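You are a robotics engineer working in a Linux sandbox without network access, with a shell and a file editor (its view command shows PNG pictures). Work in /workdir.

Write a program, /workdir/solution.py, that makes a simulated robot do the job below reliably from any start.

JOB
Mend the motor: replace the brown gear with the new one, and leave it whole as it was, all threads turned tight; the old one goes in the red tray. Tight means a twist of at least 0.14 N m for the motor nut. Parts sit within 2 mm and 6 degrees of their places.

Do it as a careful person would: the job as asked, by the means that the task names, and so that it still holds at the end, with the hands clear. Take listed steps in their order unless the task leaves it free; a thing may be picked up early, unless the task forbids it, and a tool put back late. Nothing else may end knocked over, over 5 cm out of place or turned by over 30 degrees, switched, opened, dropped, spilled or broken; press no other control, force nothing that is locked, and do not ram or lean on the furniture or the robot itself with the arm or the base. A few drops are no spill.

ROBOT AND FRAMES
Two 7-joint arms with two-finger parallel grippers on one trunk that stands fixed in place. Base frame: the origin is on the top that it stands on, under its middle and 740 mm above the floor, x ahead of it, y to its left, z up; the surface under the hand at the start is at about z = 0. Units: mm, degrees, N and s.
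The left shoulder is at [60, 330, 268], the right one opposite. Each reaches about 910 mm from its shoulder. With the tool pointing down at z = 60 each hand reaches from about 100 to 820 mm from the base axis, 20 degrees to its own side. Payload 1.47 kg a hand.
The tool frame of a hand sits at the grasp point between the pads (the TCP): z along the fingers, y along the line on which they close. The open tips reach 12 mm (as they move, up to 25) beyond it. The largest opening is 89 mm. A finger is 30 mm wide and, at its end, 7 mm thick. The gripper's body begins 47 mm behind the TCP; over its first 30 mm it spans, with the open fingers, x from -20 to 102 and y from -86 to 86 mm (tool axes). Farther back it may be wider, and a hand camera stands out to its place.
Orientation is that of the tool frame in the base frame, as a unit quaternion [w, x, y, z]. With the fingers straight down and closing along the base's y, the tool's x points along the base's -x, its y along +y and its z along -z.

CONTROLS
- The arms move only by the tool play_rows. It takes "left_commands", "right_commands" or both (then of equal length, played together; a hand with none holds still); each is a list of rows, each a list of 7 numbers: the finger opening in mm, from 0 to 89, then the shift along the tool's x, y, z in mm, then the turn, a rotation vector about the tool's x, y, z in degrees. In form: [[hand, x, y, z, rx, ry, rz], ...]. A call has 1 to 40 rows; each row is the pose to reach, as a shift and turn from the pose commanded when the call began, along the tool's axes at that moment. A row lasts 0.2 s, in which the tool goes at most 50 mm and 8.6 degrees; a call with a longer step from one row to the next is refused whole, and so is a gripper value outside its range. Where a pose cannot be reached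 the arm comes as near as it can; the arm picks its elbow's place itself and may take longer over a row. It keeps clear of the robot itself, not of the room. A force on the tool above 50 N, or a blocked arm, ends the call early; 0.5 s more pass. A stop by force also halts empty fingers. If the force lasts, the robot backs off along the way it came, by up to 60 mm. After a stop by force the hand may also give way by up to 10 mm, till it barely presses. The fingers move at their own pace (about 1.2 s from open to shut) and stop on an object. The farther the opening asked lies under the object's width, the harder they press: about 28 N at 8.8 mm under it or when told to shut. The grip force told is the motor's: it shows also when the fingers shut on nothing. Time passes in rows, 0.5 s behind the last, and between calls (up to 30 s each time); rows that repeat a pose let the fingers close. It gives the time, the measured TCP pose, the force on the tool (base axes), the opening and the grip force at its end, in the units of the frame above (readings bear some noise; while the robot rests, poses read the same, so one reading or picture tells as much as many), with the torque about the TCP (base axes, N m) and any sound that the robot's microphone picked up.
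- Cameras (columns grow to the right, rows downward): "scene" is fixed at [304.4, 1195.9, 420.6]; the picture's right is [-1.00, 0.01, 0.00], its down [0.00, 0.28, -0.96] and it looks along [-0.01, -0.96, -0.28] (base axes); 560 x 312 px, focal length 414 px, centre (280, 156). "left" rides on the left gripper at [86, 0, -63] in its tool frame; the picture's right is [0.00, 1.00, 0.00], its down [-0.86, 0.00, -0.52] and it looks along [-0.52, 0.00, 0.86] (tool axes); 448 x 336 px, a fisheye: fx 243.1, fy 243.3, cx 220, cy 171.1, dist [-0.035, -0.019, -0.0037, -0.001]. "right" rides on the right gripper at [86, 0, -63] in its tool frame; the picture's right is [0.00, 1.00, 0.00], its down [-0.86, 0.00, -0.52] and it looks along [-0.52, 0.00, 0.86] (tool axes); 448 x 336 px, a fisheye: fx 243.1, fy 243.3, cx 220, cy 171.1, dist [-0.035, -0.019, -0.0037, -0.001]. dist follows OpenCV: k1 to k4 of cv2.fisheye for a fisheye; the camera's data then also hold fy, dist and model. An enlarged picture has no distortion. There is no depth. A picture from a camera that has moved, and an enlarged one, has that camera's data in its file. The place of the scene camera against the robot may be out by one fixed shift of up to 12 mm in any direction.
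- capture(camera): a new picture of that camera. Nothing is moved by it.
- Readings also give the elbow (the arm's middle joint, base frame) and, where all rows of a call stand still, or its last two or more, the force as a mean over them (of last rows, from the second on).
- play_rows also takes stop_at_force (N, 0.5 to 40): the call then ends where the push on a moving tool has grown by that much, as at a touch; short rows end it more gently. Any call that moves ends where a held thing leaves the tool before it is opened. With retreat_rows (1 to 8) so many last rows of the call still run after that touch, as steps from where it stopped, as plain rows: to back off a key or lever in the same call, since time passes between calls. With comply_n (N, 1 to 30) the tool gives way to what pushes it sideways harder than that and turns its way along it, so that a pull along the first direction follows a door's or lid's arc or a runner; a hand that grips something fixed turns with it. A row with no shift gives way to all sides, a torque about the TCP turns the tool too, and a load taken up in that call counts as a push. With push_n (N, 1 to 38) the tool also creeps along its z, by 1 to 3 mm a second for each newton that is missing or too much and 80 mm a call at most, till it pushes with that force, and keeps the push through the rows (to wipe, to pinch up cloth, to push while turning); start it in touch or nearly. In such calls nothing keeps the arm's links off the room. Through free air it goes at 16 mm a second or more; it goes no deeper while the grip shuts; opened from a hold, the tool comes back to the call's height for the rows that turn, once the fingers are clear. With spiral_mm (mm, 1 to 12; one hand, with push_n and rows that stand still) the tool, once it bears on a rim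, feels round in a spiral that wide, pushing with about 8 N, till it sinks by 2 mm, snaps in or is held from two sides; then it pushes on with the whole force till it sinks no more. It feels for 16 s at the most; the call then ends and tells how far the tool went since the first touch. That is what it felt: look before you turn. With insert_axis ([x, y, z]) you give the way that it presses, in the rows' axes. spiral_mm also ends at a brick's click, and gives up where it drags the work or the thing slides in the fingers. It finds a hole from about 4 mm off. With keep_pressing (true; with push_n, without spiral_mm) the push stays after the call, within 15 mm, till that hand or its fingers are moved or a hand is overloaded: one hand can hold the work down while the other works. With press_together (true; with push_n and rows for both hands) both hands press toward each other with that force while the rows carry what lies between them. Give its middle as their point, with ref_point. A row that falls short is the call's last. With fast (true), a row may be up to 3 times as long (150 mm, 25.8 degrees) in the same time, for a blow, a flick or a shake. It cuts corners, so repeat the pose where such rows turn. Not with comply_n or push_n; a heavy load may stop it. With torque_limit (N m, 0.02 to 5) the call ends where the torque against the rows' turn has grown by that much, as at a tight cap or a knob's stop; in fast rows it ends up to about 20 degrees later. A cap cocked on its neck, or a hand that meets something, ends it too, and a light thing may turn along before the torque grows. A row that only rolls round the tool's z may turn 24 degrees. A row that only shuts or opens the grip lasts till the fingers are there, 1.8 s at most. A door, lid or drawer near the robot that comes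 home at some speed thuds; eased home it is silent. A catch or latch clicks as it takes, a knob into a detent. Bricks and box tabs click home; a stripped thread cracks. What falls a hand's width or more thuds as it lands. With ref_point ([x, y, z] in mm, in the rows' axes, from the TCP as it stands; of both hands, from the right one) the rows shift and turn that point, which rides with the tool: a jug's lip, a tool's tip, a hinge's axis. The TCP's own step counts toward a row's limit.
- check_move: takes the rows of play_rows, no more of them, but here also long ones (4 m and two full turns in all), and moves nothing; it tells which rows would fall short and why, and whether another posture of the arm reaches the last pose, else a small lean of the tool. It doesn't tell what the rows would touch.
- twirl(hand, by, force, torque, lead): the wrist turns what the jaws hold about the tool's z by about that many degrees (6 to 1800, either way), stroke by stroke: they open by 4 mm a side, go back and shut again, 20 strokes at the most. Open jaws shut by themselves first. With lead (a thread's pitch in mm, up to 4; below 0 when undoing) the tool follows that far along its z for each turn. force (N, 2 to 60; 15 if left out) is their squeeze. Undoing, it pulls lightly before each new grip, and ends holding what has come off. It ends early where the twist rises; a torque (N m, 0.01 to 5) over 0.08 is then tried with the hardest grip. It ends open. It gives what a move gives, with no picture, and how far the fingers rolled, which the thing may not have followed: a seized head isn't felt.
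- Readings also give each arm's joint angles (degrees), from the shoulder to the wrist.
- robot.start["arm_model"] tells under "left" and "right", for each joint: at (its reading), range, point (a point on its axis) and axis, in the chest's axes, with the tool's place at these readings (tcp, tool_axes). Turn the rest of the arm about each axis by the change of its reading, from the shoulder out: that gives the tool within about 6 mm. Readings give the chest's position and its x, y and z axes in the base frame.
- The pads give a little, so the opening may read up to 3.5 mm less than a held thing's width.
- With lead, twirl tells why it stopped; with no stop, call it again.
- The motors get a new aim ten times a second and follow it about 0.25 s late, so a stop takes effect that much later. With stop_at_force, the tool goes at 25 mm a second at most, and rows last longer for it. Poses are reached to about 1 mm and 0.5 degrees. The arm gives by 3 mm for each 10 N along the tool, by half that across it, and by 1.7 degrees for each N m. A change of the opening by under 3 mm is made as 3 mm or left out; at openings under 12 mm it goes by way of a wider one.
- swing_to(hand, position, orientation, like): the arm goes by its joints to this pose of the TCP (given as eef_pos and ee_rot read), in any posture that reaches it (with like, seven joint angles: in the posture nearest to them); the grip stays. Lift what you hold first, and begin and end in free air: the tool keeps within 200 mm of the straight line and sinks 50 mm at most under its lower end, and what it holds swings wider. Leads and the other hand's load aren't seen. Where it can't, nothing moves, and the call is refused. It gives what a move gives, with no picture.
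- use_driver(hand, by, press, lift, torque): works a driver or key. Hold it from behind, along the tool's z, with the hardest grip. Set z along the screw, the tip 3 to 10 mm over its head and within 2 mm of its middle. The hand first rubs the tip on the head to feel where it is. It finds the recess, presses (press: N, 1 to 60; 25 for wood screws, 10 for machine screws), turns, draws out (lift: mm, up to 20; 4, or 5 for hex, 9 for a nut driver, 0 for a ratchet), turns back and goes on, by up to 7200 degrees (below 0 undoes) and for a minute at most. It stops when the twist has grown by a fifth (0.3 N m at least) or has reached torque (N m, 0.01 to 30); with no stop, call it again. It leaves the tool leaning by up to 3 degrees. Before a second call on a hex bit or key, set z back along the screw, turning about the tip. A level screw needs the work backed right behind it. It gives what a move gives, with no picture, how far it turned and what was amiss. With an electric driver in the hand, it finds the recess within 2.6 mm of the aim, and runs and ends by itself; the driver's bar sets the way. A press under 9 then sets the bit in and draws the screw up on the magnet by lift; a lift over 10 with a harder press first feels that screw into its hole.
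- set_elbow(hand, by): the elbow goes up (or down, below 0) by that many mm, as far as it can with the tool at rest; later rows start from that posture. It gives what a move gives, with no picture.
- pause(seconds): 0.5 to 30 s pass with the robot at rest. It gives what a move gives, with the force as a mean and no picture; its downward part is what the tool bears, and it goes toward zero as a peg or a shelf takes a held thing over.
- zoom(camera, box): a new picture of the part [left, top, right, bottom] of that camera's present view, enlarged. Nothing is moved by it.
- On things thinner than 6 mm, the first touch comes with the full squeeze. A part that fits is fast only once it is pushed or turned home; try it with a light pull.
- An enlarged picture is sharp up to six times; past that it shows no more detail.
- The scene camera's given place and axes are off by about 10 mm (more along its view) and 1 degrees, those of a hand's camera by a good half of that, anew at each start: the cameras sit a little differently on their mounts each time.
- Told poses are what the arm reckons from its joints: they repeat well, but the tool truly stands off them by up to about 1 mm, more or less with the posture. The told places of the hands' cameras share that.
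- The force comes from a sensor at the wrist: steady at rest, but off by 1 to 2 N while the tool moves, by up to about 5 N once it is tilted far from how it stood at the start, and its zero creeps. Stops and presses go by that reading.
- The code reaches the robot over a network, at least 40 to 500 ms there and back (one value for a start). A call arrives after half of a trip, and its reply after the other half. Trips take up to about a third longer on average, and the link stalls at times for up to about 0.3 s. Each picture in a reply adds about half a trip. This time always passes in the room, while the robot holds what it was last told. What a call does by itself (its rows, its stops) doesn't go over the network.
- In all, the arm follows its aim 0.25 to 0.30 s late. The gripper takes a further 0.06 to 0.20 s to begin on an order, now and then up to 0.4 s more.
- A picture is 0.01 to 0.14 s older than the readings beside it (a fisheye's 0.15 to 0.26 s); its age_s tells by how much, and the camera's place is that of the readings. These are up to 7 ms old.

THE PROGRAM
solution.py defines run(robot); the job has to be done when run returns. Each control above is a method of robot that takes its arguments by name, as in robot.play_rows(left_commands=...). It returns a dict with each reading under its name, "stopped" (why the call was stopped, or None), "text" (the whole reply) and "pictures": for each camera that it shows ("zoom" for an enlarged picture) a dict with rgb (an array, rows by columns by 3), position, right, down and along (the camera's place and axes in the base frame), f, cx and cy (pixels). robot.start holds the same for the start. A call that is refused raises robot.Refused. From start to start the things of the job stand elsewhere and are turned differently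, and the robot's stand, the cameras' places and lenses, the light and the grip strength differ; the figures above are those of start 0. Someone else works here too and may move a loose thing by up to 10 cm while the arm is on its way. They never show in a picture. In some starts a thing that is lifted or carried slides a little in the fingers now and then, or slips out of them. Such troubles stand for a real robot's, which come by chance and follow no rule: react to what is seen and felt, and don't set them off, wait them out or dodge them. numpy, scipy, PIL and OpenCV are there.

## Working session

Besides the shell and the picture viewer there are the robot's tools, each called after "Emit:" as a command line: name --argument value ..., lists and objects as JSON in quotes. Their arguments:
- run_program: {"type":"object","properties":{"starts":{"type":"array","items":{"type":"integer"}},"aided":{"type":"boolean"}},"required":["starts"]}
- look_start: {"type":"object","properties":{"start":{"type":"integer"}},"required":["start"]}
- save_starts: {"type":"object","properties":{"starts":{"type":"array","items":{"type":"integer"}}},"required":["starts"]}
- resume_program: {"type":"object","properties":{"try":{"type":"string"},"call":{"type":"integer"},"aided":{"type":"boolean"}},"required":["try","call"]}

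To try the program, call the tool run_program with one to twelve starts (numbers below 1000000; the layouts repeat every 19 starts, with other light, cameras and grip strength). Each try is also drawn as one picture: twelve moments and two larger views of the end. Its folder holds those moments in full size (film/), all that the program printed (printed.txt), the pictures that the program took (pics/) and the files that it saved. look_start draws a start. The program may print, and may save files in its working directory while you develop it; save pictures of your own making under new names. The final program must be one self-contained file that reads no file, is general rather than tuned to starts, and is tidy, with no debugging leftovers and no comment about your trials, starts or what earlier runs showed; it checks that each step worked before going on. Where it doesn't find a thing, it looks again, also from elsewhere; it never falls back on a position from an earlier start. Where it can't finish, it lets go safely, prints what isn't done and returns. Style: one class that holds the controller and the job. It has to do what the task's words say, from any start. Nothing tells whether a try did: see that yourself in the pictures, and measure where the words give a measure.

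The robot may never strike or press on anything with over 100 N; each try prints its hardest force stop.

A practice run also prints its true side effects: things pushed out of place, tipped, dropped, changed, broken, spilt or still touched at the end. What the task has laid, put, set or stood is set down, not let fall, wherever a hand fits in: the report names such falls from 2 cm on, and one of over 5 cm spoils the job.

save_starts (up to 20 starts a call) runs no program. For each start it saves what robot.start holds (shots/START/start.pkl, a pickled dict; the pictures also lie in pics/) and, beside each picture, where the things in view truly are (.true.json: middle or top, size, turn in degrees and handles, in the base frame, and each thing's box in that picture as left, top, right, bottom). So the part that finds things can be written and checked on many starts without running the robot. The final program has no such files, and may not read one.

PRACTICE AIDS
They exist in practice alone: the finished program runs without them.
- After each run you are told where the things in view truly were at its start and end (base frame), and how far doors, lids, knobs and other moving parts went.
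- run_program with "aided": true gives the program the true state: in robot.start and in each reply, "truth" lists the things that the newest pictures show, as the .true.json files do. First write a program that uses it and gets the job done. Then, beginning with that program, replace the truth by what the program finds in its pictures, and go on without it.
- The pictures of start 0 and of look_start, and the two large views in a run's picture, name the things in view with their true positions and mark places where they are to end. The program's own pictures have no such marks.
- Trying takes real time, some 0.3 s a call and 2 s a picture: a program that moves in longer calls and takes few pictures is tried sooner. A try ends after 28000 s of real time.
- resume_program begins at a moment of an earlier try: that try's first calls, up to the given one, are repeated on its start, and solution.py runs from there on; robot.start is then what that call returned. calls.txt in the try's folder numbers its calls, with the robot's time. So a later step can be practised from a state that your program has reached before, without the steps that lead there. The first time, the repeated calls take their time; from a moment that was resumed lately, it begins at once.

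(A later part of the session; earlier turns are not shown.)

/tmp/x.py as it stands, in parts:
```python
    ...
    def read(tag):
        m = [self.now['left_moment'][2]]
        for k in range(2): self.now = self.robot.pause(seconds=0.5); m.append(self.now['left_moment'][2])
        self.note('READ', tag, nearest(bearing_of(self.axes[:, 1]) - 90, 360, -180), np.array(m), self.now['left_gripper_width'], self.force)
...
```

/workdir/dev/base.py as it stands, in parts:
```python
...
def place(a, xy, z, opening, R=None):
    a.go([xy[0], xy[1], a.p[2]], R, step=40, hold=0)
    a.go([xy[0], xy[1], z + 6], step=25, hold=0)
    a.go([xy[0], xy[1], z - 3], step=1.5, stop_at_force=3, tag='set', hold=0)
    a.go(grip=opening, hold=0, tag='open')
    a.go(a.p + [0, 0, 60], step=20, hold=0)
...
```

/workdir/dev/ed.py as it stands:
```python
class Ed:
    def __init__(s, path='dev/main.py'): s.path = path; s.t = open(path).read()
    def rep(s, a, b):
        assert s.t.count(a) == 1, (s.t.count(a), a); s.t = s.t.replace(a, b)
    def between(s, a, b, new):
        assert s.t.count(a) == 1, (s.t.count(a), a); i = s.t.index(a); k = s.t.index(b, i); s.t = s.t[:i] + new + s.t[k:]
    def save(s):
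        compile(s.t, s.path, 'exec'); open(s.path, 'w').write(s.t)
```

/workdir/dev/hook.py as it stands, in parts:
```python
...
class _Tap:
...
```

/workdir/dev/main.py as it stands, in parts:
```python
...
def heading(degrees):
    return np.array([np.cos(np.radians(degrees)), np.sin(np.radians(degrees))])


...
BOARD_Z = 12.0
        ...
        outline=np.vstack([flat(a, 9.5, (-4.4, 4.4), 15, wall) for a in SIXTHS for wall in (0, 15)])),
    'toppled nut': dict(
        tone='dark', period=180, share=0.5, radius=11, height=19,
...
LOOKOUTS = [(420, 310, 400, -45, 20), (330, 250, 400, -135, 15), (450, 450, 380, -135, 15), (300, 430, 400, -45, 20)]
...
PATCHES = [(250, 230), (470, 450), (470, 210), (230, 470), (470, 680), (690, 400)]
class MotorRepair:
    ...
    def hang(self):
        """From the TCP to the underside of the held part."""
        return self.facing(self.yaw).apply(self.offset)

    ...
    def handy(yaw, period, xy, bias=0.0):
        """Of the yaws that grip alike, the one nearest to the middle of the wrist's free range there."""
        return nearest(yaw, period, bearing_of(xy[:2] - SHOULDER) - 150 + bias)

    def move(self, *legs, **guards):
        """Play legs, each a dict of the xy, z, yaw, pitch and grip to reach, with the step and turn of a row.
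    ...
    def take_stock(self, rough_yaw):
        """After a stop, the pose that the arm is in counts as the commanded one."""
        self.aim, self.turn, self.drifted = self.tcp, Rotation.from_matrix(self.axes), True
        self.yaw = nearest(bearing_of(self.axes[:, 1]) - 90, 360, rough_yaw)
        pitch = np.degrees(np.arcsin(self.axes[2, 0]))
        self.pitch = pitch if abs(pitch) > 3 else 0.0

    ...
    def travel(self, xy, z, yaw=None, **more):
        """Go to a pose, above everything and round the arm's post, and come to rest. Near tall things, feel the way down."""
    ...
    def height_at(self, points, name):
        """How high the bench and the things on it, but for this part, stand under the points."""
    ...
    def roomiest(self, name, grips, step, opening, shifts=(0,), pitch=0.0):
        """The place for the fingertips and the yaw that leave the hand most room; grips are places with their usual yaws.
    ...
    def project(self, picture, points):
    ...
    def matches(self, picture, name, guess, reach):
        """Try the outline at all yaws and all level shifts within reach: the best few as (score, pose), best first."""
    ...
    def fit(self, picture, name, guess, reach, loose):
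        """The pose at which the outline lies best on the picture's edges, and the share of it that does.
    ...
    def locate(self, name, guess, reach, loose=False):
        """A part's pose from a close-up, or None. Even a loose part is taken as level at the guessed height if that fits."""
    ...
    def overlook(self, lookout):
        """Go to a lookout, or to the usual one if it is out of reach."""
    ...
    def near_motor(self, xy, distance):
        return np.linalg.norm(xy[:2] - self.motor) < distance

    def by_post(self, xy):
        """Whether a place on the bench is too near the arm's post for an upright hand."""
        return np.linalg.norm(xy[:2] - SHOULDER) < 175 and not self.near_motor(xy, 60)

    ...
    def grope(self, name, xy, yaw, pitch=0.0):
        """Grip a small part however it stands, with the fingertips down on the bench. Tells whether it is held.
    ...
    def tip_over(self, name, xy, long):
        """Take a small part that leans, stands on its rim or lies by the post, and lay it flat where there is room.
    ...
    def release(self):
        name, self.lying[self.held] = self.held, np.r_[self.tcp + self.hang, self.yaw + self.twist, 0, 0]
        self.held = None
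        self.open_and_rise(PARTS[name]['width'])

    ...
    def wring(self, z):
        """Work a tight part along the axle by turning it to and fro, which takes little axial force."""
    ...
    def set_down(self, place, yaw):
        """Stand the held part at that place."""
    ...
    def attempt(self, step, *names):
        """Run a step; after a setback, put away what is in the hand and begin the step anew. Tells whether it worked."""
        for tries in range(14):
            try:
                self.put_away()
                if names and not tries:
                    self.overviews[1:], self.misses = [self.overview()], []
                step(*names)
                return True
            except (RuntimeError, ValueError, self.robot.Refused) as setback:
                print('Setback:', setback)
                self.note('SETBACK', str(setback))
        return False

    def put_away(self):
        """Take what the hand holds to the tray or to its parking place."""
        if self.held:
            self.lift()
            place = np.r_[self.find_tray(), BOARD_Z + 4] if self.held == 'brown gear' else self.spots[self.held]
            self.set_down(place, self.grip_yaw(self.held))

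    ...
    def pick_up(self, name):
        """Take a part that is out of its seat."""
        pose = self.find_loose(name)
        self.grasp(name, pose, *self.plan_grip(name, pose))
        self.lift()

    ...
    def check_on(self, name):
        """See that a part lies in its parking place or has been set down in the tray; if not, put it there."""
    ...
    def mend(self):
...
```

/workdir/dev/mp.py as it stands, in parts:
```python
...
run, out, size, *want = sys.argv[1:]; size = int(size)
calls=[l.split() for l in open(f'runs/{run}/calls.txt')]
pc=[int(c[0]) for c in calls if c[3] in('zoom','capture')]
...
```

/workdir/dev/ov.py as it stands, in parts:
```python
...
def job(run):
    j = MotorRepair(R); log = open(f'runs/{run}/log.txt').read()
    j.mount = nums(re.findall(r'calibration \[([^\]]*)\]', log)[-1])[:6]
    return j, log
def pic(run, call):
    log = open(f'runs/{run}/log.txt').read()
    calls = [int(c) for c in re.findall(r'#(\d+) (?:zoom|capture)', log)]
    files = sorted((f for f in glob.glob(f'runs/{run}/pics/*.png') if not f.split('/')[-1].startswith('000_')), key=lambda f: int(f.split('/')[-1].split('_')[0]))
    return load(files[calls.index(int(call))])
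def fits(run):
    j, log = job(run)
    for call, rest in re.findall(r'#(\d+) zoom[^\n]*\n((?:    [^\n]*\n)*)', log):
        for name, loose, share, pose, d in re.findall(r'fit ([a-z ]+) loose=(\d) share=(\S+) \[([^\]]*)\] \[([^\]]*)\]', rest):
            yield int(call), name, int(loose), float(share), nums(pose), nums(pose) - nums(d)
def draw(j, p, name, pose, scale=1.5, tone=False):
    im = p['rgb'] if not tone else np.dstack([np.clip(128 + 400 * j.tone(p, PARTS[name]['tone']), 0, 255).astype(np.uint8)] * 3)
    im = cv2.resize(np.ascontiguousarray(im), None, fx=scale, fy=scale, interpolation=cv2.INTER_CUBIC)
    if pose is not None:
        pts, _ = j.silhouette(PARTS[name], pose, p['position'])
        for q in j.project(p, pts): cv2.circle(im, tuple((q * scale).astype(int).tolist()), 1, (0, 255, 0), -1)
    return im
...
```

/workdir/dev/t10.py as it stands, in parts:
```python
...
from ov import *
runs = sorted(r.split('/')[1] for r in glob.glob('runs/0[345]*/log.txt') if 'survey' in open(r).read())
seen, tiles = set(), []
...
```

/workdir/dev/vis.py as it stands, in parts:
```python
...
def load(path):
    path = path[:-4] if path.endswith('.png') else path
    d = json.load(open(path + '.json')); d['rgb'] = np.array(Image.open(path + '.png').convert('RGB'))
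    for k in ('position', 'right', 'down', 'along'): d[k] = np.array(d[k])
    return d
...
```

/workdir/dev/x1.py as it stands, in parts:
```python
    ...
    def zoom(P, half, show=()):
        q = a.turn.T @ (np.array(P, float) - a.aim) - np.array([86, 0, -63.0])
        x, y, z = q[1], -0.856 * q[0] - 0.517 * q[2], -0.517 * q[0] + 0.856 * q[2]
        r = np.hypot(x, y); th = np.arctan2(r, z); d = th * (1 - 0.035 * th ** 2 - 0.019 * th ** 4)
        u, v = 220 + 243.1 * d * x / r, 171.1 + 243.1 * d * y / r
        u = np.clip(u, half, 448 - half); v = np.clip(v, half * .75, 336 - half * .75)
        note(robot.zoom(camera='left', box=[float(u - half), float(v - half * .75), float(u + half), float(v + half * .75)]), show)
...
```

View /tmp/relief.png

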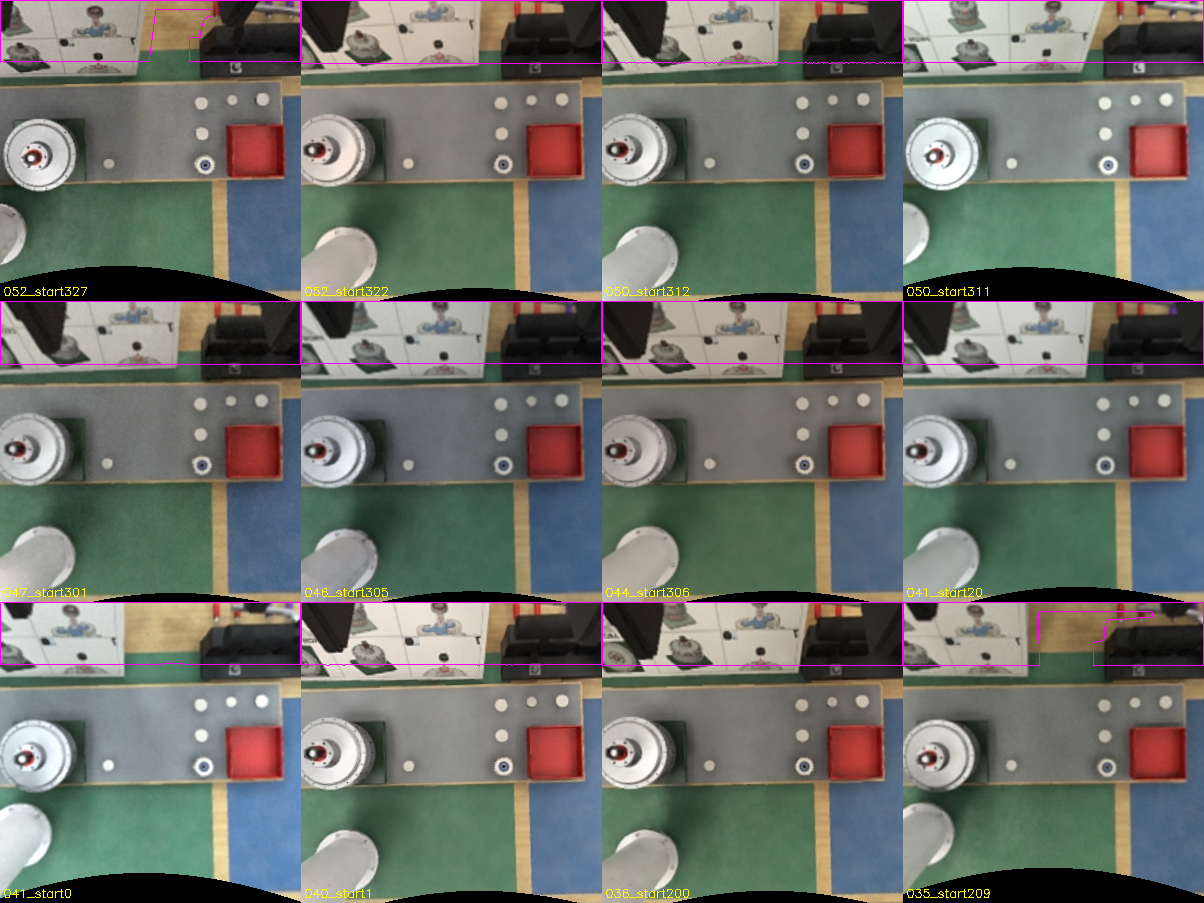

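```bash
cd /workdir && python3 - <<'EOF'
import sys; sys.path.insert(0, 'dev')
from ed import Ed
e = Ed()
e.between("        labels = cv2.connectedComponents(cv2.morphologyEx((coloured & (beyond > 0))", "        slope = 6", """        patches = cv2.morphologyEx(cv2.medianBlur((coloured & (beyond > 0)).astype(np.uint8), 7), cv2.MORPH_CLOSE, np.ones((5, 5)))
        labels = cv2.connectedComponents(patches)[1]
        bench = (np.isin(labels, labels[(beyond < 20) & (labels > 0)]) | (beyond < 10)).astype(np.uint8)
        bench = cv2.erode(cv2.morphologyEx(bench, cv2.MORPH_CLOSE, np.ones((9, 9))), np.ones((19, 19)), borderValue=0)
""")
e.save()
EOF
python3 dev/t10.py; python3 -c "
from PIL import Image
im=Image.open('/tmp/relief.png'); 
import numpy as np
a=np.array(im); Image.fromarray(np.vstack([a[k*301:k*301+100] for k in range(3)])).save('/tmp/relief_top.png')"
cat > dev/t11.py <<'EOF'
import sys; sys.path.insert(0, 'dev')
from ov import *
def rawpic(run, call):
    calls=[l.split() for l in open(f'runs/{run}/calls.txt')]
    pc=[int(c[0]) for c in calls if c[3] in('zoom','capture')]
    files=sorted((f for f in glob.glob(f'runs/{run}/pics/*.png') if not f.split('/')[-1].startswith('000_')), key=lambda f:int(f.split('/')[-1].split('_')[0]))
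    return load(files[pc.index(call)])
def centre(p, z):
    h, w = p['rgb'].shape[:2]
    d = np.array(p['along']) + (w/2 - p['cx'])/p['f']*np.array(p['right']) + (h/2 - p['cy'])/p['f']*np.array(p['down'])
    return np.array(p['position']) + d*(z - p['position'][2])/d[2]
cases = [('051_start327', c) for c in (67, 95, 126)]
for f in sorted(glob.glob('runs/0[345]*/log.txt')):
    log = open(f).read()
    for m in re.finditer('SETBACK the nut had to be laid flat', log):
        z = re.findall(r'#(\d+) zoom[^\n]*\n    search nut', log[:m.start()])
        if z: cases.append((f.split('/')[1], int(z[-1])))
tiles = []
for run, call in cases[:18]:
    try: j = job(run)[0]
    except Exception: j = MotorRepair(R)
    p = rawpic(run, call); g = np.r_[centre(p, 27)[:2], 12, 0, 0, 0]
    ms = j.matches(p, 'toppled nut', g, 25)
    a, sa = j.fit(p, 'toppled nut', g, 25, False); b, sb = j.fit(p, 'toppled nut', g, 25, True)
    print(run, call, [round(float(m[0]), 2) for m in ms[:2]], a[:4], round(sa, 2), b, round(sb, 2))
    im = draw(j, p, 'toppled nut', a, 3); q = (j.project(p, a[:3] + [0, 0, 10]) * 3).astype(int)
    tiles.append(cv2.getRectSubPix(im, (210, 210), tuple(map(float, q))) if 0 < q.min() else im[:210, :210])
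tiles += [tiles[0] * 0] * (-len(tiles) % 6)
top = np.array(Image.open('/tmp/relief_top.png')); top = np.pad(top, ((0,0),(0,1260-top.shape[1]),(0,0)))
Image.fromarray(np.vstack([top] + [np.hstack(tiles[i:i + 6]) for i in range(0, len(tiles), 6)])).save('/tmp/tn.png')
EOF
python3 dev/t11.py
```

```text
051_start327 67 [0.83, 0.02] [431.89 418.69  12.   -82.8 ] 0.67 [431.74 419.13   6.38 -84.95   5.31   0.34] 0.79
051_start327 95 [0.85, 0.02] [424.29 410.66  12.   -80.9 ] 0.75 [424.07 411.22   7.44 -82.79   5.45   0.84] 0.81
051_start327 126 [0.84, 0.02] [425.17 411.52  12.   -75.84] 0.83 [424.86 411.87   6.9  -76.89   4.39   1.  ] 0.81
034_start2 336 [0.56, 0.53] [300.02 273.72  12.    66.91] 0.52 [300.07 273.76  10.5   66.65   1.45   0.4 ] 0.54
034_start6 336 [0.5, 0.24] [361.16 354.1   12.   -16.74] 0.15 [361.35 365.03  12.46 -27.52  51.96   9.5 ] 0.12
038_start0 74 [0.24, 0.22] [229.2  268.35  12.    69.26] 0.1 [229.17 268.37  12.06  70.91  -0.03   0.69] 0.12
038_start1 82 [0.32, 0.29] [219.53 202.62  12.   -85.53] 0.38 [219.39 202.92  12.03 -85.93   1.58   0.13] 0.35
049_start311 83 [0.63, 0.62] [439.68 274.    12.   -46.03] 0.42 [439.49 267.68 -39.47 -45.34 -10.2   -9.71] 0.62
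049_start311 128 [0.62, 0.46] [295.66 441.    12.   -34.6 ] 0.25 [294.91 441.58  11.58 -34.5    3.9    4.56] 0.29
050_start312 79 [0.63, 0.45] [393.87 156.21  12.   -51.3 ] 0.31 [394.43 167.37  11.73 -39.94  53.25   0.83] 0.31
050_start312 136 [0.62, 0.55] [258.94 334.13  12.   -33.85] 0.25 [258.37 337.89  10.23 -41.74  18.17   6.28] 0.4
```

View /tmp/tn.png

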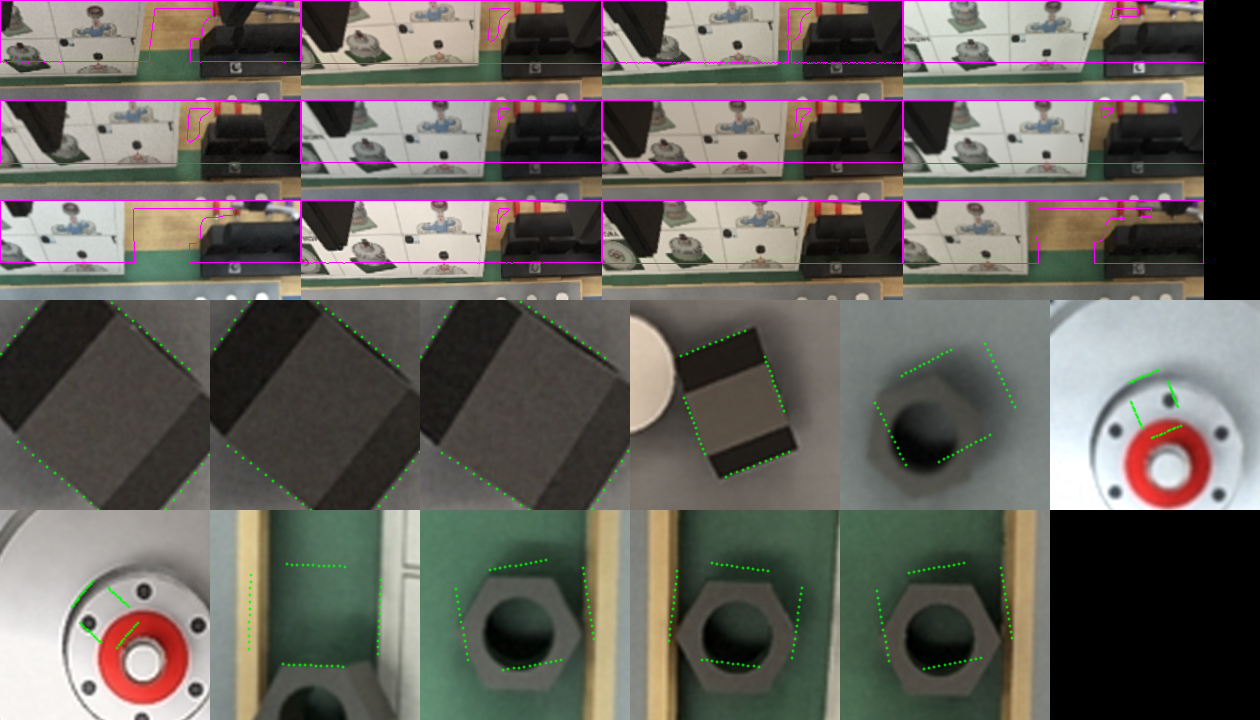

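```bash
cd /workdir && python3 - <<'EOF'
import sys; sys.path.insert(0, 'dev')
from ed import Ed
e = Ed()
e.rep("tone='dark', period=180, share=0.5, radius=11, height=19,", "tone='dark', period=180, share=0.46, height=19,")
e.rep("""        if near is None:
            views = product(LOOKOUTS, np.array(PATCHES, float))
        else:
            views = [((*(near[:2] - 40 * heading(self.home + 180)), 340, self.home, 10), near[:2])]
""", """        views = product(LOOKOUTS, np.array(PATCHES, float)) if near is None else [(self.lookout_over(near), near[:2])]
""")
e.rep("""    def overview(self):
""", """    def lookout_over(self, xy):
        \"\"\"The lookout that has the camera nearly straight above a place.\"\"\"
        return (*(xy[:2] - 40 * heading(self.home + 180)), 340, self.home, 10)

    def overview(self):
""")
e.between("""        opening, pitch = 2 * part['radius'] + 15, 45 * self.by_post(xy)
""", "        if not self.grope(name, *self.roomiest", """        opening, pitch, ground = 2 * part['radius'] + 15, 45 * self.by_post(xy), min(self.height_at(xy, name), BOARD_Z)
        if name == 'nut':
            self.overlook(self.lookout_over(xy))
            pose = self.locate('toppled nut', np.r_[xy, ground, long, 0, 0], 20)
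            xy, long = (xy, long) if pose is None else (pose[:2], pose[3])
        grips = [(np.r_[xy, ground], self.handy(long - 90, 180, xy))]
""")
e.rep("""        return self.roomiest(name, [(place, yaw)], step, part['width'] + 12, (0,) if parked else (0, 8, -8))
""", """        shifts = (0,) if parked or self.near_motor(pose, 5) else (0, 8, -8)
        return self.roomiest(name, [(place, yaw)], step, part['width'] + 12, shifts)
""")
e.rep("""            for deeper in (2, 6):
                self.wring(place[2] - self.hang[2] - deeper)
""", """            # A tight bearing creeps up in the fingers, so the last push gets a new grip and goes too deep.
            self.wring(place[2] - self.hang[2] - 2)
            self.move(dict(grip=part['width'] + 9), dict(z=self.aim[2] + 4), dict(grip=0))
            self.wring(place[2] - self.hang[2] - 6)
""")
e.save()
EOF
grep -l "retainer could not be gripped" runs/*/printed.txt runs/*/log.txt | tr '\n' ' '; echo; for r in 051_start326 051_start329; do awk '{printf "%s:%s ", $1,substr($4,1,4)}' runs/$r/calls.txt | cut -d' ' -f95-135; echo; done; awk '{printf "%s:%s ", $1,substr($4,1,4)}' runs/051_start328/calls.txt | cut -d' ' -f95-135
```

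```text
runs/028_start4/printed.txt runs/028_start6/printed.txt runs/029_start4/printed.txt runs/029_start6/printed.txt runs/029_start8/printed.txt runs/031_start0/printed.txt runs/031_start4/printed.txt runs/031_start5/printed.txt runs/032_start5/printed.txt runs/034_start15/printed.txt runs/035_start200/printed.txt runs/039_start0/printed.txt runs/039_start1/printed.txt runs/040_start0/printed.txt runs/041_start0/printed.txt runs/041_start20/printed.txt runs/042_start300/printed.txt runs/042_start301/printed.txt runs/048_start310/printed.txt runs/051_start326/printed.txt runs/051_start329/printed.txt runs/028_start4/log.txt runs/028_start6/log.txt runs/029_start4/log.txt runs/029_start6/log.txt runs/029_start8/log.txt runs/030_start4/log.txt runs/031_start0/log.txt runs/031_start4/log.txt runs/031_start5/log.txt runs/032_start5/log.txt runs/034_start15/log.txt runs/035_start200/log.txt runs/039_start0/log.txt runs/039_start1/log.txt runs/040_start0/log.txt runs/041_start0/log.txt runs/041_start20/log.txt 
95:play 96:play 97:zoom 98:play 99:swin 100:play 101:zoom 102:play 103:zoom 104:play 105:play 106:play 107:play 108:play 109:play 110:play 111:play 112:zoom 113:play 114:zoom 115:zoom 116:play 117:swin 118:play 119:zoom 120:play 121:zoom 122:play 123:play 124:play 125:play 126:play 127:capt 128:play 129:play 130:play 131:play 132:zoom 133:play 134:capt 135:swin

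95:play 96:play 97:zoom 98:play 99:swin 100:play 101:zoom 102:play 103:zoom 104:play 105:play 106:play 107:play 108:play 109:play 110:play 111:play 112:zoom 113:play 114:zoom 115:zoom 116:play 117:swin 118:play 119:zoom 120:play 121:zoom 122:play 123:play 124:play 125:play 126:play 127:capt 128:play 129:play 130:play 131:play 132:zoom 133:play 134:capt 135:swin

95:play 96:play 97:zoom 98:play 99:swin 100:play 101:zoom 102:play 103:zoom 104:play 105:play 106:play 107:play 108:play 109:play 110:play 111:play 112:zoom 113:play 114:zoom 115:zoom 116:play 117:swin 118:play 119:zoom 120:play 121:zoom 122:play 123:play 124:play 125:play 126:play 127:capt 128:play 129:play 130:play 131:play 132:zoom 133:play 134:capt 135:swin
```

```bash
cd /workdir && for r in 034_start15 035_start200; do echo == $r; n=$(grep -n "SETBACK the retainer could not be gripped" runs/$r/log.txt | head -1 | cut -d: -f1); sed -n "$((n-10)),$((n+4))p" runs/$r/log.txt | sed -e 's/ j=\[[^]]*\]//' -e 's/ (left hand): the force.*//' -e 's/  */ /g' | cut -c1-150; done; awk '$1>145 && $1<195{printf "%s:%s ", $1,substr($4,1,4)}' runs/051_start329/calls.txt
```

```text
== 034_start15
#182 t=417.9 swin {'position': [364.09233916290725, 404.0309170173936, 330.0]} p=[364.5, 404.3, 330.1] y=-133.5 F=[-0.3, 0.5, -0.4] Mz=-0.03 w=22.4 
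#183 t=420.0 play p=[364.0, 404.3, 330.0] y=-133.6 F=[-0.3, 0.5, -0.3] Mz=-0.03 w=88.4 
#184 zoom gear [242.0, 317.0, 81.0] y121.0 t0; gear [253.0, 271.0, 81.0] y-135.0 t0; gear [287.0, 304.0, 81.0] y-135.0 t0; blue gear retainer [392.0, 
#185 t=422.6 play p=[397.5, 335.4, 176.6] y=-109.3 F=[-0.3, 0.2, -0.1] Mz=0.0 w=29.6 
#186 zoom 
 fit retainer loose=0 share=0.80 [ 396.27 336.81 12. -103.38 0. 0. ] [-1.59 0.79 0. -0.21 0. 0. ]
 fit retainer loose=1 share=0.82 [ 396.45 337.24 13.2 -103.45 0.49 0.08] [-1.42 1.22 1.2 -0.29 0.49 0.08]
#187 t=424.6 play p=[396.6, 336.8, 176.8] y=-109.8 F=[-0.2, 0.1, -0.2] Mz=0.0 w=32.8 
#188 t=430.9 play {'stop_at_force': 5} p=[396.6, 336.9, 50.7] y=-109.8 F=[-0.2, 0.1, 1.0] Mz=0.0 w=32.8 stopped in row 27
#189 t=432.8 play p=[396.2, 336.6, 96.0] y=-109.8 F=[-0.3, 0.4, -0.2] Mz=0.0 w=28.8 
 SETBACK the retainer could not be gripped
#190 t=435.4 play p=[396.0, 336.9, 177.0] y=-64.6 F=[-0.5, 0.1, 0.0] Mz=0.0 w=28.8 
#191 zoom blue gear retainer [377.0, 367.0, 19.0] y-134.0 t0; motor core [261.0, 297.0, 74.0] y-135.0 t0
 fit retainer loose=0 share=0.35 [ 401.09 343.69 12. -163.94 0. 0. ] [ 4.82 6.88 0. -60.56 0. 0. ]
 fit retainer loose=1 share=0.38 [ 400.96 343.89 12.95 -164.11 -0.85 -0.03] [ 4.69 7.09 0.95 -60.73 -0.85 -0.03]
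== 035_start200
 fit retainer loose=1 share=0.85 [ 332.52 182.52 22.1 -125.5 -4.62 -2.7 ] [-0.41 0.61 10.1 0.45 -4.62 -2.7 ]
#173 t=386.6 play p=[332.3, 182.6, 177.2] y=-132.1 F=[-0.3, -0.1, -0.5] Mz=-0.01 w=30.8 
#174 zoom 
 fit retainer loose=0 share=0.49 [ 332.81 182.57 22.1 -125.49 0. 0. ] [0.29 0.05 0. 0.01 0. 0. ]
 fit retainer loose=1 share=0.54 [ 333.12 183. 23.43 -125.3 -0.79 -0.99] [0.59 0.48 1.32 0.2 3.83 1.72]
#175 zoom 
 upturned [-0.02 -0.01 0.01 0.05 0.14 0.18 0.19 0.22 0.25 0.25 0.26 0.26]
#176 t=391.3 play p=[321.1, 207.3, 177.2] y=-65.6 F=[-0.2, -0.2, -0.4] Mz=-0.02 w=27.5 
#177 t=397.7 play {'stop_at_force': 5} p=[322.0, 207.2, 50.6] y=-65.5 F=[-0.6, 0.6, 0.7] Mz=-0.02 w=27.5 stopped in row 27
#178 t=399.5 play p=[321.1, 207.1, 95.5] y=-65.6 F=[-0.4, -0.1, -0.6] Mz=-0.03 w=24.8 
 SETBACK the retainer could not be gripped
#179 t=402.7 play p=[289.4, 196.8, 176.6] y=-156.5 F=[-0.3, 0.0, -0.4] Mz=-0.01 w=30.8 
#180 zoom 
 fit retainer loose=0 share=0.12 [ 293.6 199.28 12. -105.34 0. 0. ] [ 3.87 2.97 0. -0.23 0. 0. ]
 fit retainer loose=1 share=0.17 [ 295.19 201.9 24.55 -109.02 -3.14 2.57] [ 5.45 5.58 12.55 -3.91 -3.14 2.57]
146:play 147:play 148:play 149:play 150:play 151:play 152:play 153:swin 154:play 155:zoom 156:play 157:zoom 158:play 159:play 160:play 161:play 162:play 163:zoom 164:play 165:swin 166:play 167:zoom 168:zoom 169:play 170:zoom 171:play 172:play 173:play 174:play 175:zoom 176:zoom 177:play 178:play 179:play 180:play 181:play 182:play 183:play 184:play 185:swin 186:play 187:zoom 188:play 189:zoom 190:play 191:play 192:play 193:play 194:zoom 
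```

```bash
cd /workdir && cat > dev/gap.py <<'EOF'


# ---- development only: toppled nuts, parts in the gap beyond the board, a proud bearing
def run(robot):
    tap = _Tap(robot); job = MotorRepair(tap); tap.setbacks = -40
    plain, wring = job.attempt, job.wring
    def recover(name, xy, what):
        job.lying[name][:3] = np.r_[job.motor + 150 * heading(45) + 60 * heading(-45), 12]; job.misses = []
        tap.w(f'    SETBACK PLACED {name} {what} {xy.round()}')
        for k in range(6):
            try: job.put_away(); job.check_on(name); tap.w('    SETBACK RESULT True'); return True
            except RuntimeError as e: tap.w('    SETBACK ' + str(e))
        return False
    def attempt(step, *names):
        name = names[0] if names else None
        if step.__name__ == 'put_on' and name == 'bearing':
            left = [2]
            def shallow(z):
                if left[0] and z < 135: left[0] -= 1; z = 131 + left[0]
                wring(z)
            job.wring = shallow
        ok = plain(step, *names)
        if ok and step.__name__ == 'take_off' and name in ('nut', 'washer'):
            if name == 'nut':
                for yaw in (-90, -180, -112):
                    job.overviews[1:] = [job.overview()]
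                    xy = job.motor + 200 * heading(45) + 20 * heading(-45)
                    try:
                        job.pick_up(name); job.travel(xy, 120, yaw); job.move(dict(pitch=72, turn=6), dict(z=62, step=8)); job.release()
                        job.move(dict(z=170), dict(pitch=0))
                    except RuntimeError as e: tap.w('    SETBACK harness ' + str(e))
                    if not recover(name, xy, f'toppled {yaw}'): return False
            xy = job.motor + (232 if name == 'nut' else 245) * heading(45) + (185 if name == 'nut' else 225) * heading(-45)
            if job.relief(xy) < 5:
                job.overviews[1:] = [job.overview()]
                try: job.pick_up(name); job.set_down(np.r_[xy, 4], -45)
                except RuntimeError as e: tap.w('    SETBACK harness ' + str(e))
                if not recover(name, xy, 'gap'): return False
        return ok
    job.attempt = attempt
    try:
        job.mend()
    except Exception as e:
        tap.w(traceback.format_exc()[-900:]); print('FAILED', repr(e), tap.n)
EOF
cat dev/main.py dev/hook.py dev/gap.py | sed "s/print('Setback:', setback)/pass/" > solution.py
```

```text
(no output)
```

Emit:
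run_program --starts '[327,209,0]' --aided true

```text
start 327: the program ran to its end; ended at 1111 s after 511 calls; force stops 0; side effects: none; picture: runs/055_start327/film.png
truly, at the start (base frame, mm): gear middle [451.0, 532.0, 26.0], turned -135.0 degrees; motor shell middle [262.0, 296.0, 83.0], turned -135.0 degrees; red axle washer middle [262.0, 296.0, 124.0], turned -135.0 degrees; motor nut middle [262.0, 296.0, 134.0], turned -135.0 degrees; red tray top [540.0, 585.0, 16.0], turned -135.0 degrees; hub motor leaflet middle [412.0, 98.0, 133.0], turned -135.0 degrees; motor parts board middle [409.0, 397.0, 10.0], turned -135.0 degrees; red tray middle [540.0, 585.0, 24.0], turned -135.0 degrees; motor core middle [262.0, 296.0, 74.0], turned -135.0 degrees
truly, at the end (base frame, mm): motor shell middle [262.0, 296.0, 83.0], turned -135.0 degrees; red axle washer middle [262.0, 296.0, 124.0], turned -104.0 degrees; motor nut middle [263.0, 296.0, 134.0], turned 59.0 degrees; brown gear middle [540.0, 584.0, 22.0], turned -135.0 degrees; red tray top [540.0, 585.0, 16.0], turned -135.0 degrees; red tray middle [540.0, 585.0, 24.0], turned -135.0 degrees; motor parts board middle [409.0, 398.0, 10.0], turned -135.0 degrees
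The motor is mended.

start 209: the program ran to its end; ended at 207 s after 105 calls; force stops 0; side effects: none; picture: runs/055_start209/film.png
truly, at the start (base frame, mm): gear middle [416.0, 497.0, 26.0], turned -135.0 degrees; motor shell middle [227.0, 261.0, 83.0], turned -135.0 degrees; red axle washer middle [227.0, 261.0, 124.0], turned -135.0 degrees; motor nut middle [227.0, 261.0, 134.0], turned -135.0 degrees; red tray top [504.0, 550.0, 16.0], turned -135.0 degrees; hub motor leaflet middle [363.0, 42.0, 133.0], turned -134.0 degrees; red tray middle [504.0, 550.0, 24.0], turned -135.0 degrees; motor parts board middle [373.0, 362.0, 10.0], turned -135.0 degrees; motor core middle [227.0, 261.0, 74.0], turned -135.0 degrees
truly, at the end (base frame, mm): gear middle [416.0, 496.0, 26.0], turned -135.0 degrees; motor shell middle [227.0, 261.0, 83.0], turned -135.0 degrees; red axle washer middle [227.0, 261.0, 125.0], turned -135.0 degrees; motor nut middle [331.0, 453.0, 22.0], turned 63.0 degrees; red tray top [504.0, 549.0, 16.0], turned -135.0 degrees; motor parts board middle [373.0, 362.0, 10.0], turned -135.0 degrees; motor core middle [227.0, 261.0, 74.0], turned -135.0 degrees; red tray middle [504.0, 549.0, 24.0], turned -135.0 degrees; red plug middle [665.0, 303.0, 6.0], turned 45.0 degrees; red plug middle [694.0, 332.0, 6.0], turned 45.0 degrees; hub motor leaflet middle [367.0, 38.0, 133.0], turned -134.0 degrees; purple plug middle [769.0, 407.0, 6.0], turned 45.0 degrees; red lead middle [747.0, 251.0, 3.0]
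Not done: take off nut, take off washer, take off shell, take off bearing, take off retainer, find brown gear, take off brown gear, put on new gear, put on retainer, put on bearing, put on shell, put on washer, put on nut, check on brown gear

start 0: the program ran to its end; ended at 226 s after 104 calls; force stops 0; side effects: none; picture: runs/055_start0/film.png
truly, at the start (base frame, mm): gear middle [416.0, 496.0, 26.0], turned -135.0 degrees; motor shell middle [227.0, 261.0, 83.0], turned -135.0 degrees; red axle washer middle [227.0, 261.0, 124.0], turned -135.0 degrees; motor nut middle [227.0, 261.0, 134.0], turned -135.0 degrees; red tray top [504.0, 549.0, 16.0], turned -135.0 degrees; hub motor leaflet middle [363.0, 42.0, 133.0], turned -134.0 degrees; red tray middle [504.0, 549.0, 24.0], turned -135.0 degrees; motor parts board middle [373.0, 362.0, 10.0], turned -135.0 degrees; motor core middle [227.0, 261.0, 74.0], turned -135.0 degrees
truly, at the end (base frame, mm): gear middle [416.0, 496.0, 26.0], turned -135.0 degrees; motor shell middle [227.0, 261.0, 83.0], turned -135.0 degrees; red axle washer middle [227.0, 261.0, 125.0], turned -135.0 degrees; motor nut middle [323.0, 402.0, 20.0], turned -122.0 degrees; red tray top [504.0, 549.0, 16.0], turned -135.0 degrees; motor parts board middle [373.0, 362.0, 10.0], turned -135.0 degrees; motor core middle [227.0, 261.0, 74.0], turned -135.0 degrees; red tray middle [504.0, 549.0, 24.0], turned -135.0 degrees; red plug middle [665.0, 302.0, 6.0], turned 45.0 degrees; red plug middle [695.0, 332.0, 6.0], turned 45.0 degrees; hub motor leaflet middle [368.0, 38.0, 133.0], turned -134.0 degrees; purple plug middle [770.0, 407.0, 6.0], turned 45.0 degrees; red lead middle [747.0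, 250.0, 3.0]
Not done: take off nut, take off washer, take off shell, take off bearing, take off retainer, find brown gear, take off brown gear, put on new gear, put on retainer, put on bearing, put on shell, put on washer, put on nut, check on brown gear
```

```bash
cd /workdir && cp dev/final_v3.py solution.py; for f in runs/055_*/log.txt; do echo $f; grep -h "SETBACK\|proud bearing\|fit toppled" $f | sed 's/SETBACK//; s/  */ /g' | cut -c1-70 | tr '\n' '|'; echo; done
```

```text
runs/055_start0/log.txt
 PLACED nut toppled -90 [383. 388.]| RESULT True| PLACED nut toppled -180 [383. 388.]| the arm was stopped on its way| the arm was stopped on its way| the arm was stopped on its way| the arm was stopped on its way| the arm was stopped on its way| the arm was stopped on its way|
runs/055_start209/log.txt
 PLACED nut toppled -90 [383. 388.]| RESULT True| PLACED nut toppled -180 [383. 388.]| the arm was stopped on its way| the arm was stopped on its way| the arm was stopped on its way| the arm was stopped on its way| the arm was stopped on its way| the arm was stopped on its way|
runs/055_start327/log.txt
 PLACED nut toppled -90 [418. 424.]| RESULT True| PLACED nut toppled -180 [418. 424.]| RESULT True| PLACED nut toppled -112 [418. 424.]| RESULT True| PLACED nut gap [557. 330.]| RESULT True| PLACED washer gap [595. 311.]| the washer could not be gripped| RESULT True| the bearing slipped out of the fingers| proud bearing 5.23| the bearing did not sit in its place| proud bearing 0.13| the shell slipped out of the fingers|
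```

```bash
cd /workdir && n=$(grep -n "PLACED nut toppled -180" runs/055_start209/log.txt | cut -d: -f1); sed -n "$((n-6)),$((n+14))p" runs/055_start209/log.txt | sed -e 's/ (left hand): the force.*//' -e 's/  */ /g' | cut -c1-330
```

```text
#81 t=179.7 play {'stop_at_force': 5} p=[384.7, 374.7, 39.1] y=-146.2 F=[-0.1, -0.1, -0.5] Mz=0.0 w=31.7 j=[-13, -3, 6, 158, 0, 25, 26] 
#82 t=181.2 play p=[384.7, 374.8, 39.1] y=-146.2 F=[0.4, -0.3, -0.2] Mz=0.0 w=19.1 j=[-13, -3, 6, 158, 1, 25, 25] 
#83 t=184.0 play p=[382.1, 387.3, 119.8] y=-179.9 F=[0.3, -0.5, -0.2] Mz=0.0 w=19.1 j=[-9, -18, -1, 154, -1, 44, -10] 
#84 t=188.6 play p=[382.5, 387.5, 120.3] y=-179.6 F=[0.3, -1.4, -1.0] Mz=0.23 w=19.1 j=[20, -85, -126, 174, -171, 20, 49] left hand out of reach, approached as far as the arm can: row 12 (row 12: the arm would meet the robot's body; short by 0.0 mm and 4.0 degrees)
#85 t=190.1 play p=[382.6, 387.4, 137.2] y=179.5 F=[0.1, -1.3, -1.3] Mz=0.22 w=28.4 j=[18, -84, -122, 176, -167, 20, 49] left hand out of reach, approached as far as the arm can: row 4 (row 4: the arm would meet the robot's body; short by 11.0 mm and 0.0 degrees) | heard: thud
#86 t=190.9 play p=[382.7, 387.5, 137.1] y=179.6 F=[0.0, -1.1, -1.3] Mz=0.19 w=28.4 j=[18, -84, -122, 176, -167, 20, 49] left hand out of reach, approached as far as the arm can: row 1 (row 1: the arm would meet the robot's body; short by 33.0 mm and 0.0 degrees)
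 SETBACK PLACED nut toppled -180 [383. 388.]
#87 t=191.8 play p=[382.7, 387.5, 137.1] y=179.6 F=[0.3, -1.3, -1.5] Mz=0.22 w=28.4 j=[18, -84, -122, 176, -167, 20, 49] left hand out of reach, approached as far as the arm can: row 1 (row 1: the arm would meet the robot's body; short by 18.0 mm and 0.0 degrees)
#88 t=192.6 swin {'position': [382.7, 387.5, 137.1]} p=[382.7, 387.5, 137.1] y=179.6 F=[0.1, -1.2, -1.5] Mz=0.2 w=28.4 j=[18, -84, -122, 176, -167, 20, 49] 
#89 t=193.5 play p=[382.7, 387.5, 137.1] y=179.6 F=[0.1, -1.2, -1.4] Mz=0.2 w=28.4 j=[18, -84, -122, 176, -167, 20, 49] left hand out of reach, approached as far as the arm can: row 1 (row 1: the arm would meet the robot's body; short by 6.0 mm and 8.0 degrees)
 SETBACK the arm was stopped on its way
#90 t=194.3 play p=[382.7, 387.5, 137.1] y=179.6 F=[0.1, -1.3, -1.3] Mz=0.22 w=28.4 j=[18, -84, -122, 176, -167, 20, 49] left hand out of reach, approached as far as the arm can: row 1 (row 1: the arm would meet the robot's body; short by 18.0 mm and 0.0 degrees)
#91 t=195.2 swin {'position': [382.7, 387.5, 137.1]} p=[382.7, 387.5, 137.1] y=179.6 F=[0.2, -1.1, -1.3] Mz=0.19 w=28.4 j=[18, -84, -122, 176, -167, 20, 49] 
#92 t=196.0 play p=[382.7, 387.5, 137.1] y=179.6 F=[0.1, -1.2, -1.2] Mz=0.21 w=28.4 j=[18, -84, -122, 176, -167, 20, 49] left hand out of reach, approached as far as the arm can: row 1 (row 1: the arm would meet the robot's body; short by 4.0 mm and 8.0 degrees)
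 SETBACK the arm was stopped on its way
#93 t=196.9 play p=[382.7, 387.5, 137.1] y=179.6 F=[0.0, -1.3, -1.4] Mz=0.22 w=28.4 j=[18, -84, -122, 176, -167, 20, 49] left hand out of reach, approached as far as the arm can: row 1 (row 1: the arm would meet the robot's body; short by 18.0 mm and 0.0 degrees)
#94 t=197.7 swin {'position': [382.7, 387.5, 137.1]} p=[382.7, 387.5, 137.1] y=179.6 F=[0.2, -1.2, -1.5] Mz=0.2 w=28.4 j=[18, -84, -122, 176, -167, 20, 49] 
#95 t=198.6 play p=[382.6, 387.5, 137.1] y=179.6 F=[0.1, -1.4, -1.5] Mz=0.23 w=28.4 j=[18, -84, -122, 176, -167, 20, 49] left hand out of reach, approached as far as the arm can: row 1 (row 1: the arm would meet the robot's body; short by 6.0 mm and 8.0 degrees)
 SETBACK the arm was stopped on its way
#96 t=199.4 play p=[382.6, 387.5, 137.1] y=179.6 F=[0.1, -1.3, -1.5] Mz=0.21 w=28.4 j=[18, -84, -122, 176, -167, 20, 49] left hand out of reach, approached as far as the arm can: row 1 (row 1: the arm would meet the robot's body; short by 18.0 mm and 0.0 degrees)
#97 t=200.3 swin {'position': [382.6, 387.5, 137.1]} p=[382.7, 387.5, 137.1] y=179.6 F=[0.3, -1.2, -1.6] Mz=0.2 w=28.4 j=[18, -84, -122, 176, -167, 20, 49] 
```

```bash
cd /workdir && cat > dev/topple.py <<'EOF'


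# ---- development only: resumed with the nut on its side
def run(robot):
    tap = _Tap(robot); tap.start = dict(tap.pause(seconds=0.5), pictures=tap.capture(camera='left')['pictures'])
    job = MotorRepair(tap); tap.setbacks = -40
    job.take_stock(-135); job.move(dict(z=260))
    try:
        for step in (job.find_motor, job.survey): job.attempt(step)
        job.overviews = [job.overview()]
        xy = np.array([432.0, 419.0]); job.lying['nut'] = np.r_[xy, 12, 0, 0, 0]
        if TURN:
            job.overlook(job.lookout_over(xy)); pose = job.locate('toppled nut', np.r_[xy, 12, 0, 0, 0], 20)
            yaw = job.handy(pose[3] - 90, 180, xy); job.grope('nut', pose[:2], yaw)
            xy = np.array(PLACE); job.set_down(np.r_[xy, 12 if job.relief(xy) > 5 else 0], yaw + TURN)
        try: job.tip_over('nut', xy + [8, -6], 0)
        except RuntimeError as e: print(e)
        job.check_on('nut'); print('upright')
    except Exception as e:
        print('FAILED', repr(e), tap.n); tap.w(traceback.format_exc()[-900:])
EOF
mk() { cat dev/main.py dev/hook.py dev/topple.py | sed "s/TURN/$1/g; s/PLACE)/$2)/" > solution.py; }; mk 0 "[0.,0.]"
```

```text
(no output)
```

Emit:
resume_program --try "051_start327" --call 47 --aided true

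```text
start 327: the program ran to its end; ended at 215 s after 46 calls; force stops 0; side effects: none; picture: runs/056_start327/film.png
truly, at the start (base frame, mm): gear middle [451.0, 532.0, 26.0], turned -135.0 degrees; motor shell middle [262.0, 296.0, 83.0], turned -135.0 degrees; red axle washer middle [262.0, 296.0, 124.0], turned -135.0 degrees; motor nut middle [262.0, 296.0, 134.0], turned -135.0 degrees; red tray top [540.0, 585.0, 16.0], turned -135.0 degrees; hub motor leaflet middle [412.0, 98.0, 133.0], turned -135.0 degrees; motor parts board middle [409.0, 397.0, 10.0], turned -135.0 degrees; red tray middle [540.0, 585.0, 24.0], turned -135.0 degrees; motor core middle [262.0, 296.0, 74.0], turned -135.0 degrees
truly, at the end (base frame, mm): gear middle [451.0, 532.0, 26.0], turned -135.0 degrees; motor shell middle [262.0, 296.0, 83.0], turned -135.0 degrees; red axle washer middle [262.0, 296.0, 125.0], turned -135.0 degrees; motor nut middle [370.0, 397.0, 20.0], turned 16.0 degrees; red tray top [540.0, 585.0, 16.0], turned -135.0 degrees; motor parts board middle [409.0, 397.0, 10.0], turned -135.0 degrees; motor core middle [262.0, 296.0, 74.0], turned -135.0 degrees; red tray middle [540.0, 585.0, 24.0], turned -135.0 degrees; hub motor leaflet middle [412.0, 98.0, 133.0], turned -135.0 degrees; red plug middle [700.0, 338.0, 6.0], turned 45.0 degrees; red plug middle [730.0, 368.0, 6.0], turned 45.0 degrees; purple plug middle [775.0, 413.0, 6.0], turned 45.0 degrees
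the nut had to be laid flat
upright
```

```bash
cd /workdir && cat dev/main.py dev/hook.py dev/topple.py | sed "s/TURN/-35/g; s/PLACE)/[330., 520.])/" > solution.py
```

```text
(no output)
```

Emit:
resume_program --try "051_start327" --call 47 --aided true

```text
start 327: the program ran to its end; ended at 278 s after 82 calls; force stops 0; side effects: none; picture: runs/057_start327/film.png
truly, at the start (base frame, mm): gear middle [451.0, 532.0, 26.0], turned -135.0 degrees; motor shell middle [262.0, 296.0, 83.0], turned -135.0 degrees; red axle washer middle [262.0, 296.0, 124.0], turned -135.0 degrees; motor nut middle [262.0, 296.0, 134.0], turned -135.0 degrees; red tray top [540.0, 585.0, 16.0], turned -135.0 degrees; hub motor leaflet middle [412.0, 98.0, 133.0], turned -135.0 degrees; motor parts board middle [409.0, 397.0, 10.0], turned -135.0 degrees; red tray middle [540.0, 585.0, 24.0], turned -135.0 degrees; motor core middle [262.0, 296.0, 74.0], turned -135.0 degrees
truly, at the end (base frame, mm): gear middle [451.0, 532.0, 26.0], turned -135.0 degrees; motor shell middle [262.0, 296.0, 83.0], turned -135.0 degrees; red axle washer middle [262.0, 296.0, 125.0], turned -135.0 degrees; motor nut middle [385.0, 377.0, 20.0], turned -150.0 degrees; red tray top [540.0, 585.0, 16.0], turned -135.0 degrees; motor parts board middle [409.0, 397.0, 10.0], turned -135.0 degrees; motor core middle [262.0, 296.0, 74.0], turned -135.0 degrees; red tray middle [540.0, 585.0, 24.0], turned -135.0 degrees; hub motor leaflet middle [412.0, 98.0, 133.0], turned -135.0 degrees; red plug middle [700.0, 338.0, 6.0], turned 45.0 degrees; red plug middle [730.0, 368.0, 6.0], turned 45.0 degrees; purple plug middle [775.0, 413.0, 6.0], turned 45.0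 degrees; red lead middle [783.0, 286.0, 3.0]; purple plug middle [805.0, 442.0, 6.0], turned 45.0 degrees
the nut slipped out of the fingers
FAILED RuntimeError('the nut had to be laid flat') 82
```

```bash
cd /workdir && cp dev/final_v3.py solution.py; for r in runs/056_* runs/057_*; do grep -h "fit toppled" $r/log.txt | cut -c1-100; grep -o "w=[0-9.]*" $r/log.txt | uniq | tail -n +3 | tr '\n' ' '; echo; done
```

```text
    fit toppled nut loose=0 share=0.85 [427.55 421.05  12.   -84.86   0.     0.  ] [-12.45   8.05   
w=37.2 w=21.6 w=27.6 w=30.7 w=18.7 w=28.3 
    fit toppled nut loose=0 share=0.83 [427.88 419.99  12.   -85.04   0.     0.  ] [ -4.12   0.99   
    fit toppled nut loose=0 share=0.54 [331.81 520.3    0.    60.03   0.     0.  ] [-6.19  6.3   0. 
    fit toppled nut loose=0 share=0.96 [257.85 710.58   0.    71.89   0.     0.  ] [ -5.45  10.09   
w=37.2 w=21.6 w=27.6 w=88.9 w=36.4 w=21.6 w=0.0 w=28.1 w=88.9 w=29.1 w=88.4 w=28.9 w=88.4 w=36.9 w=37.2 w=21.6 w=27.6 
```

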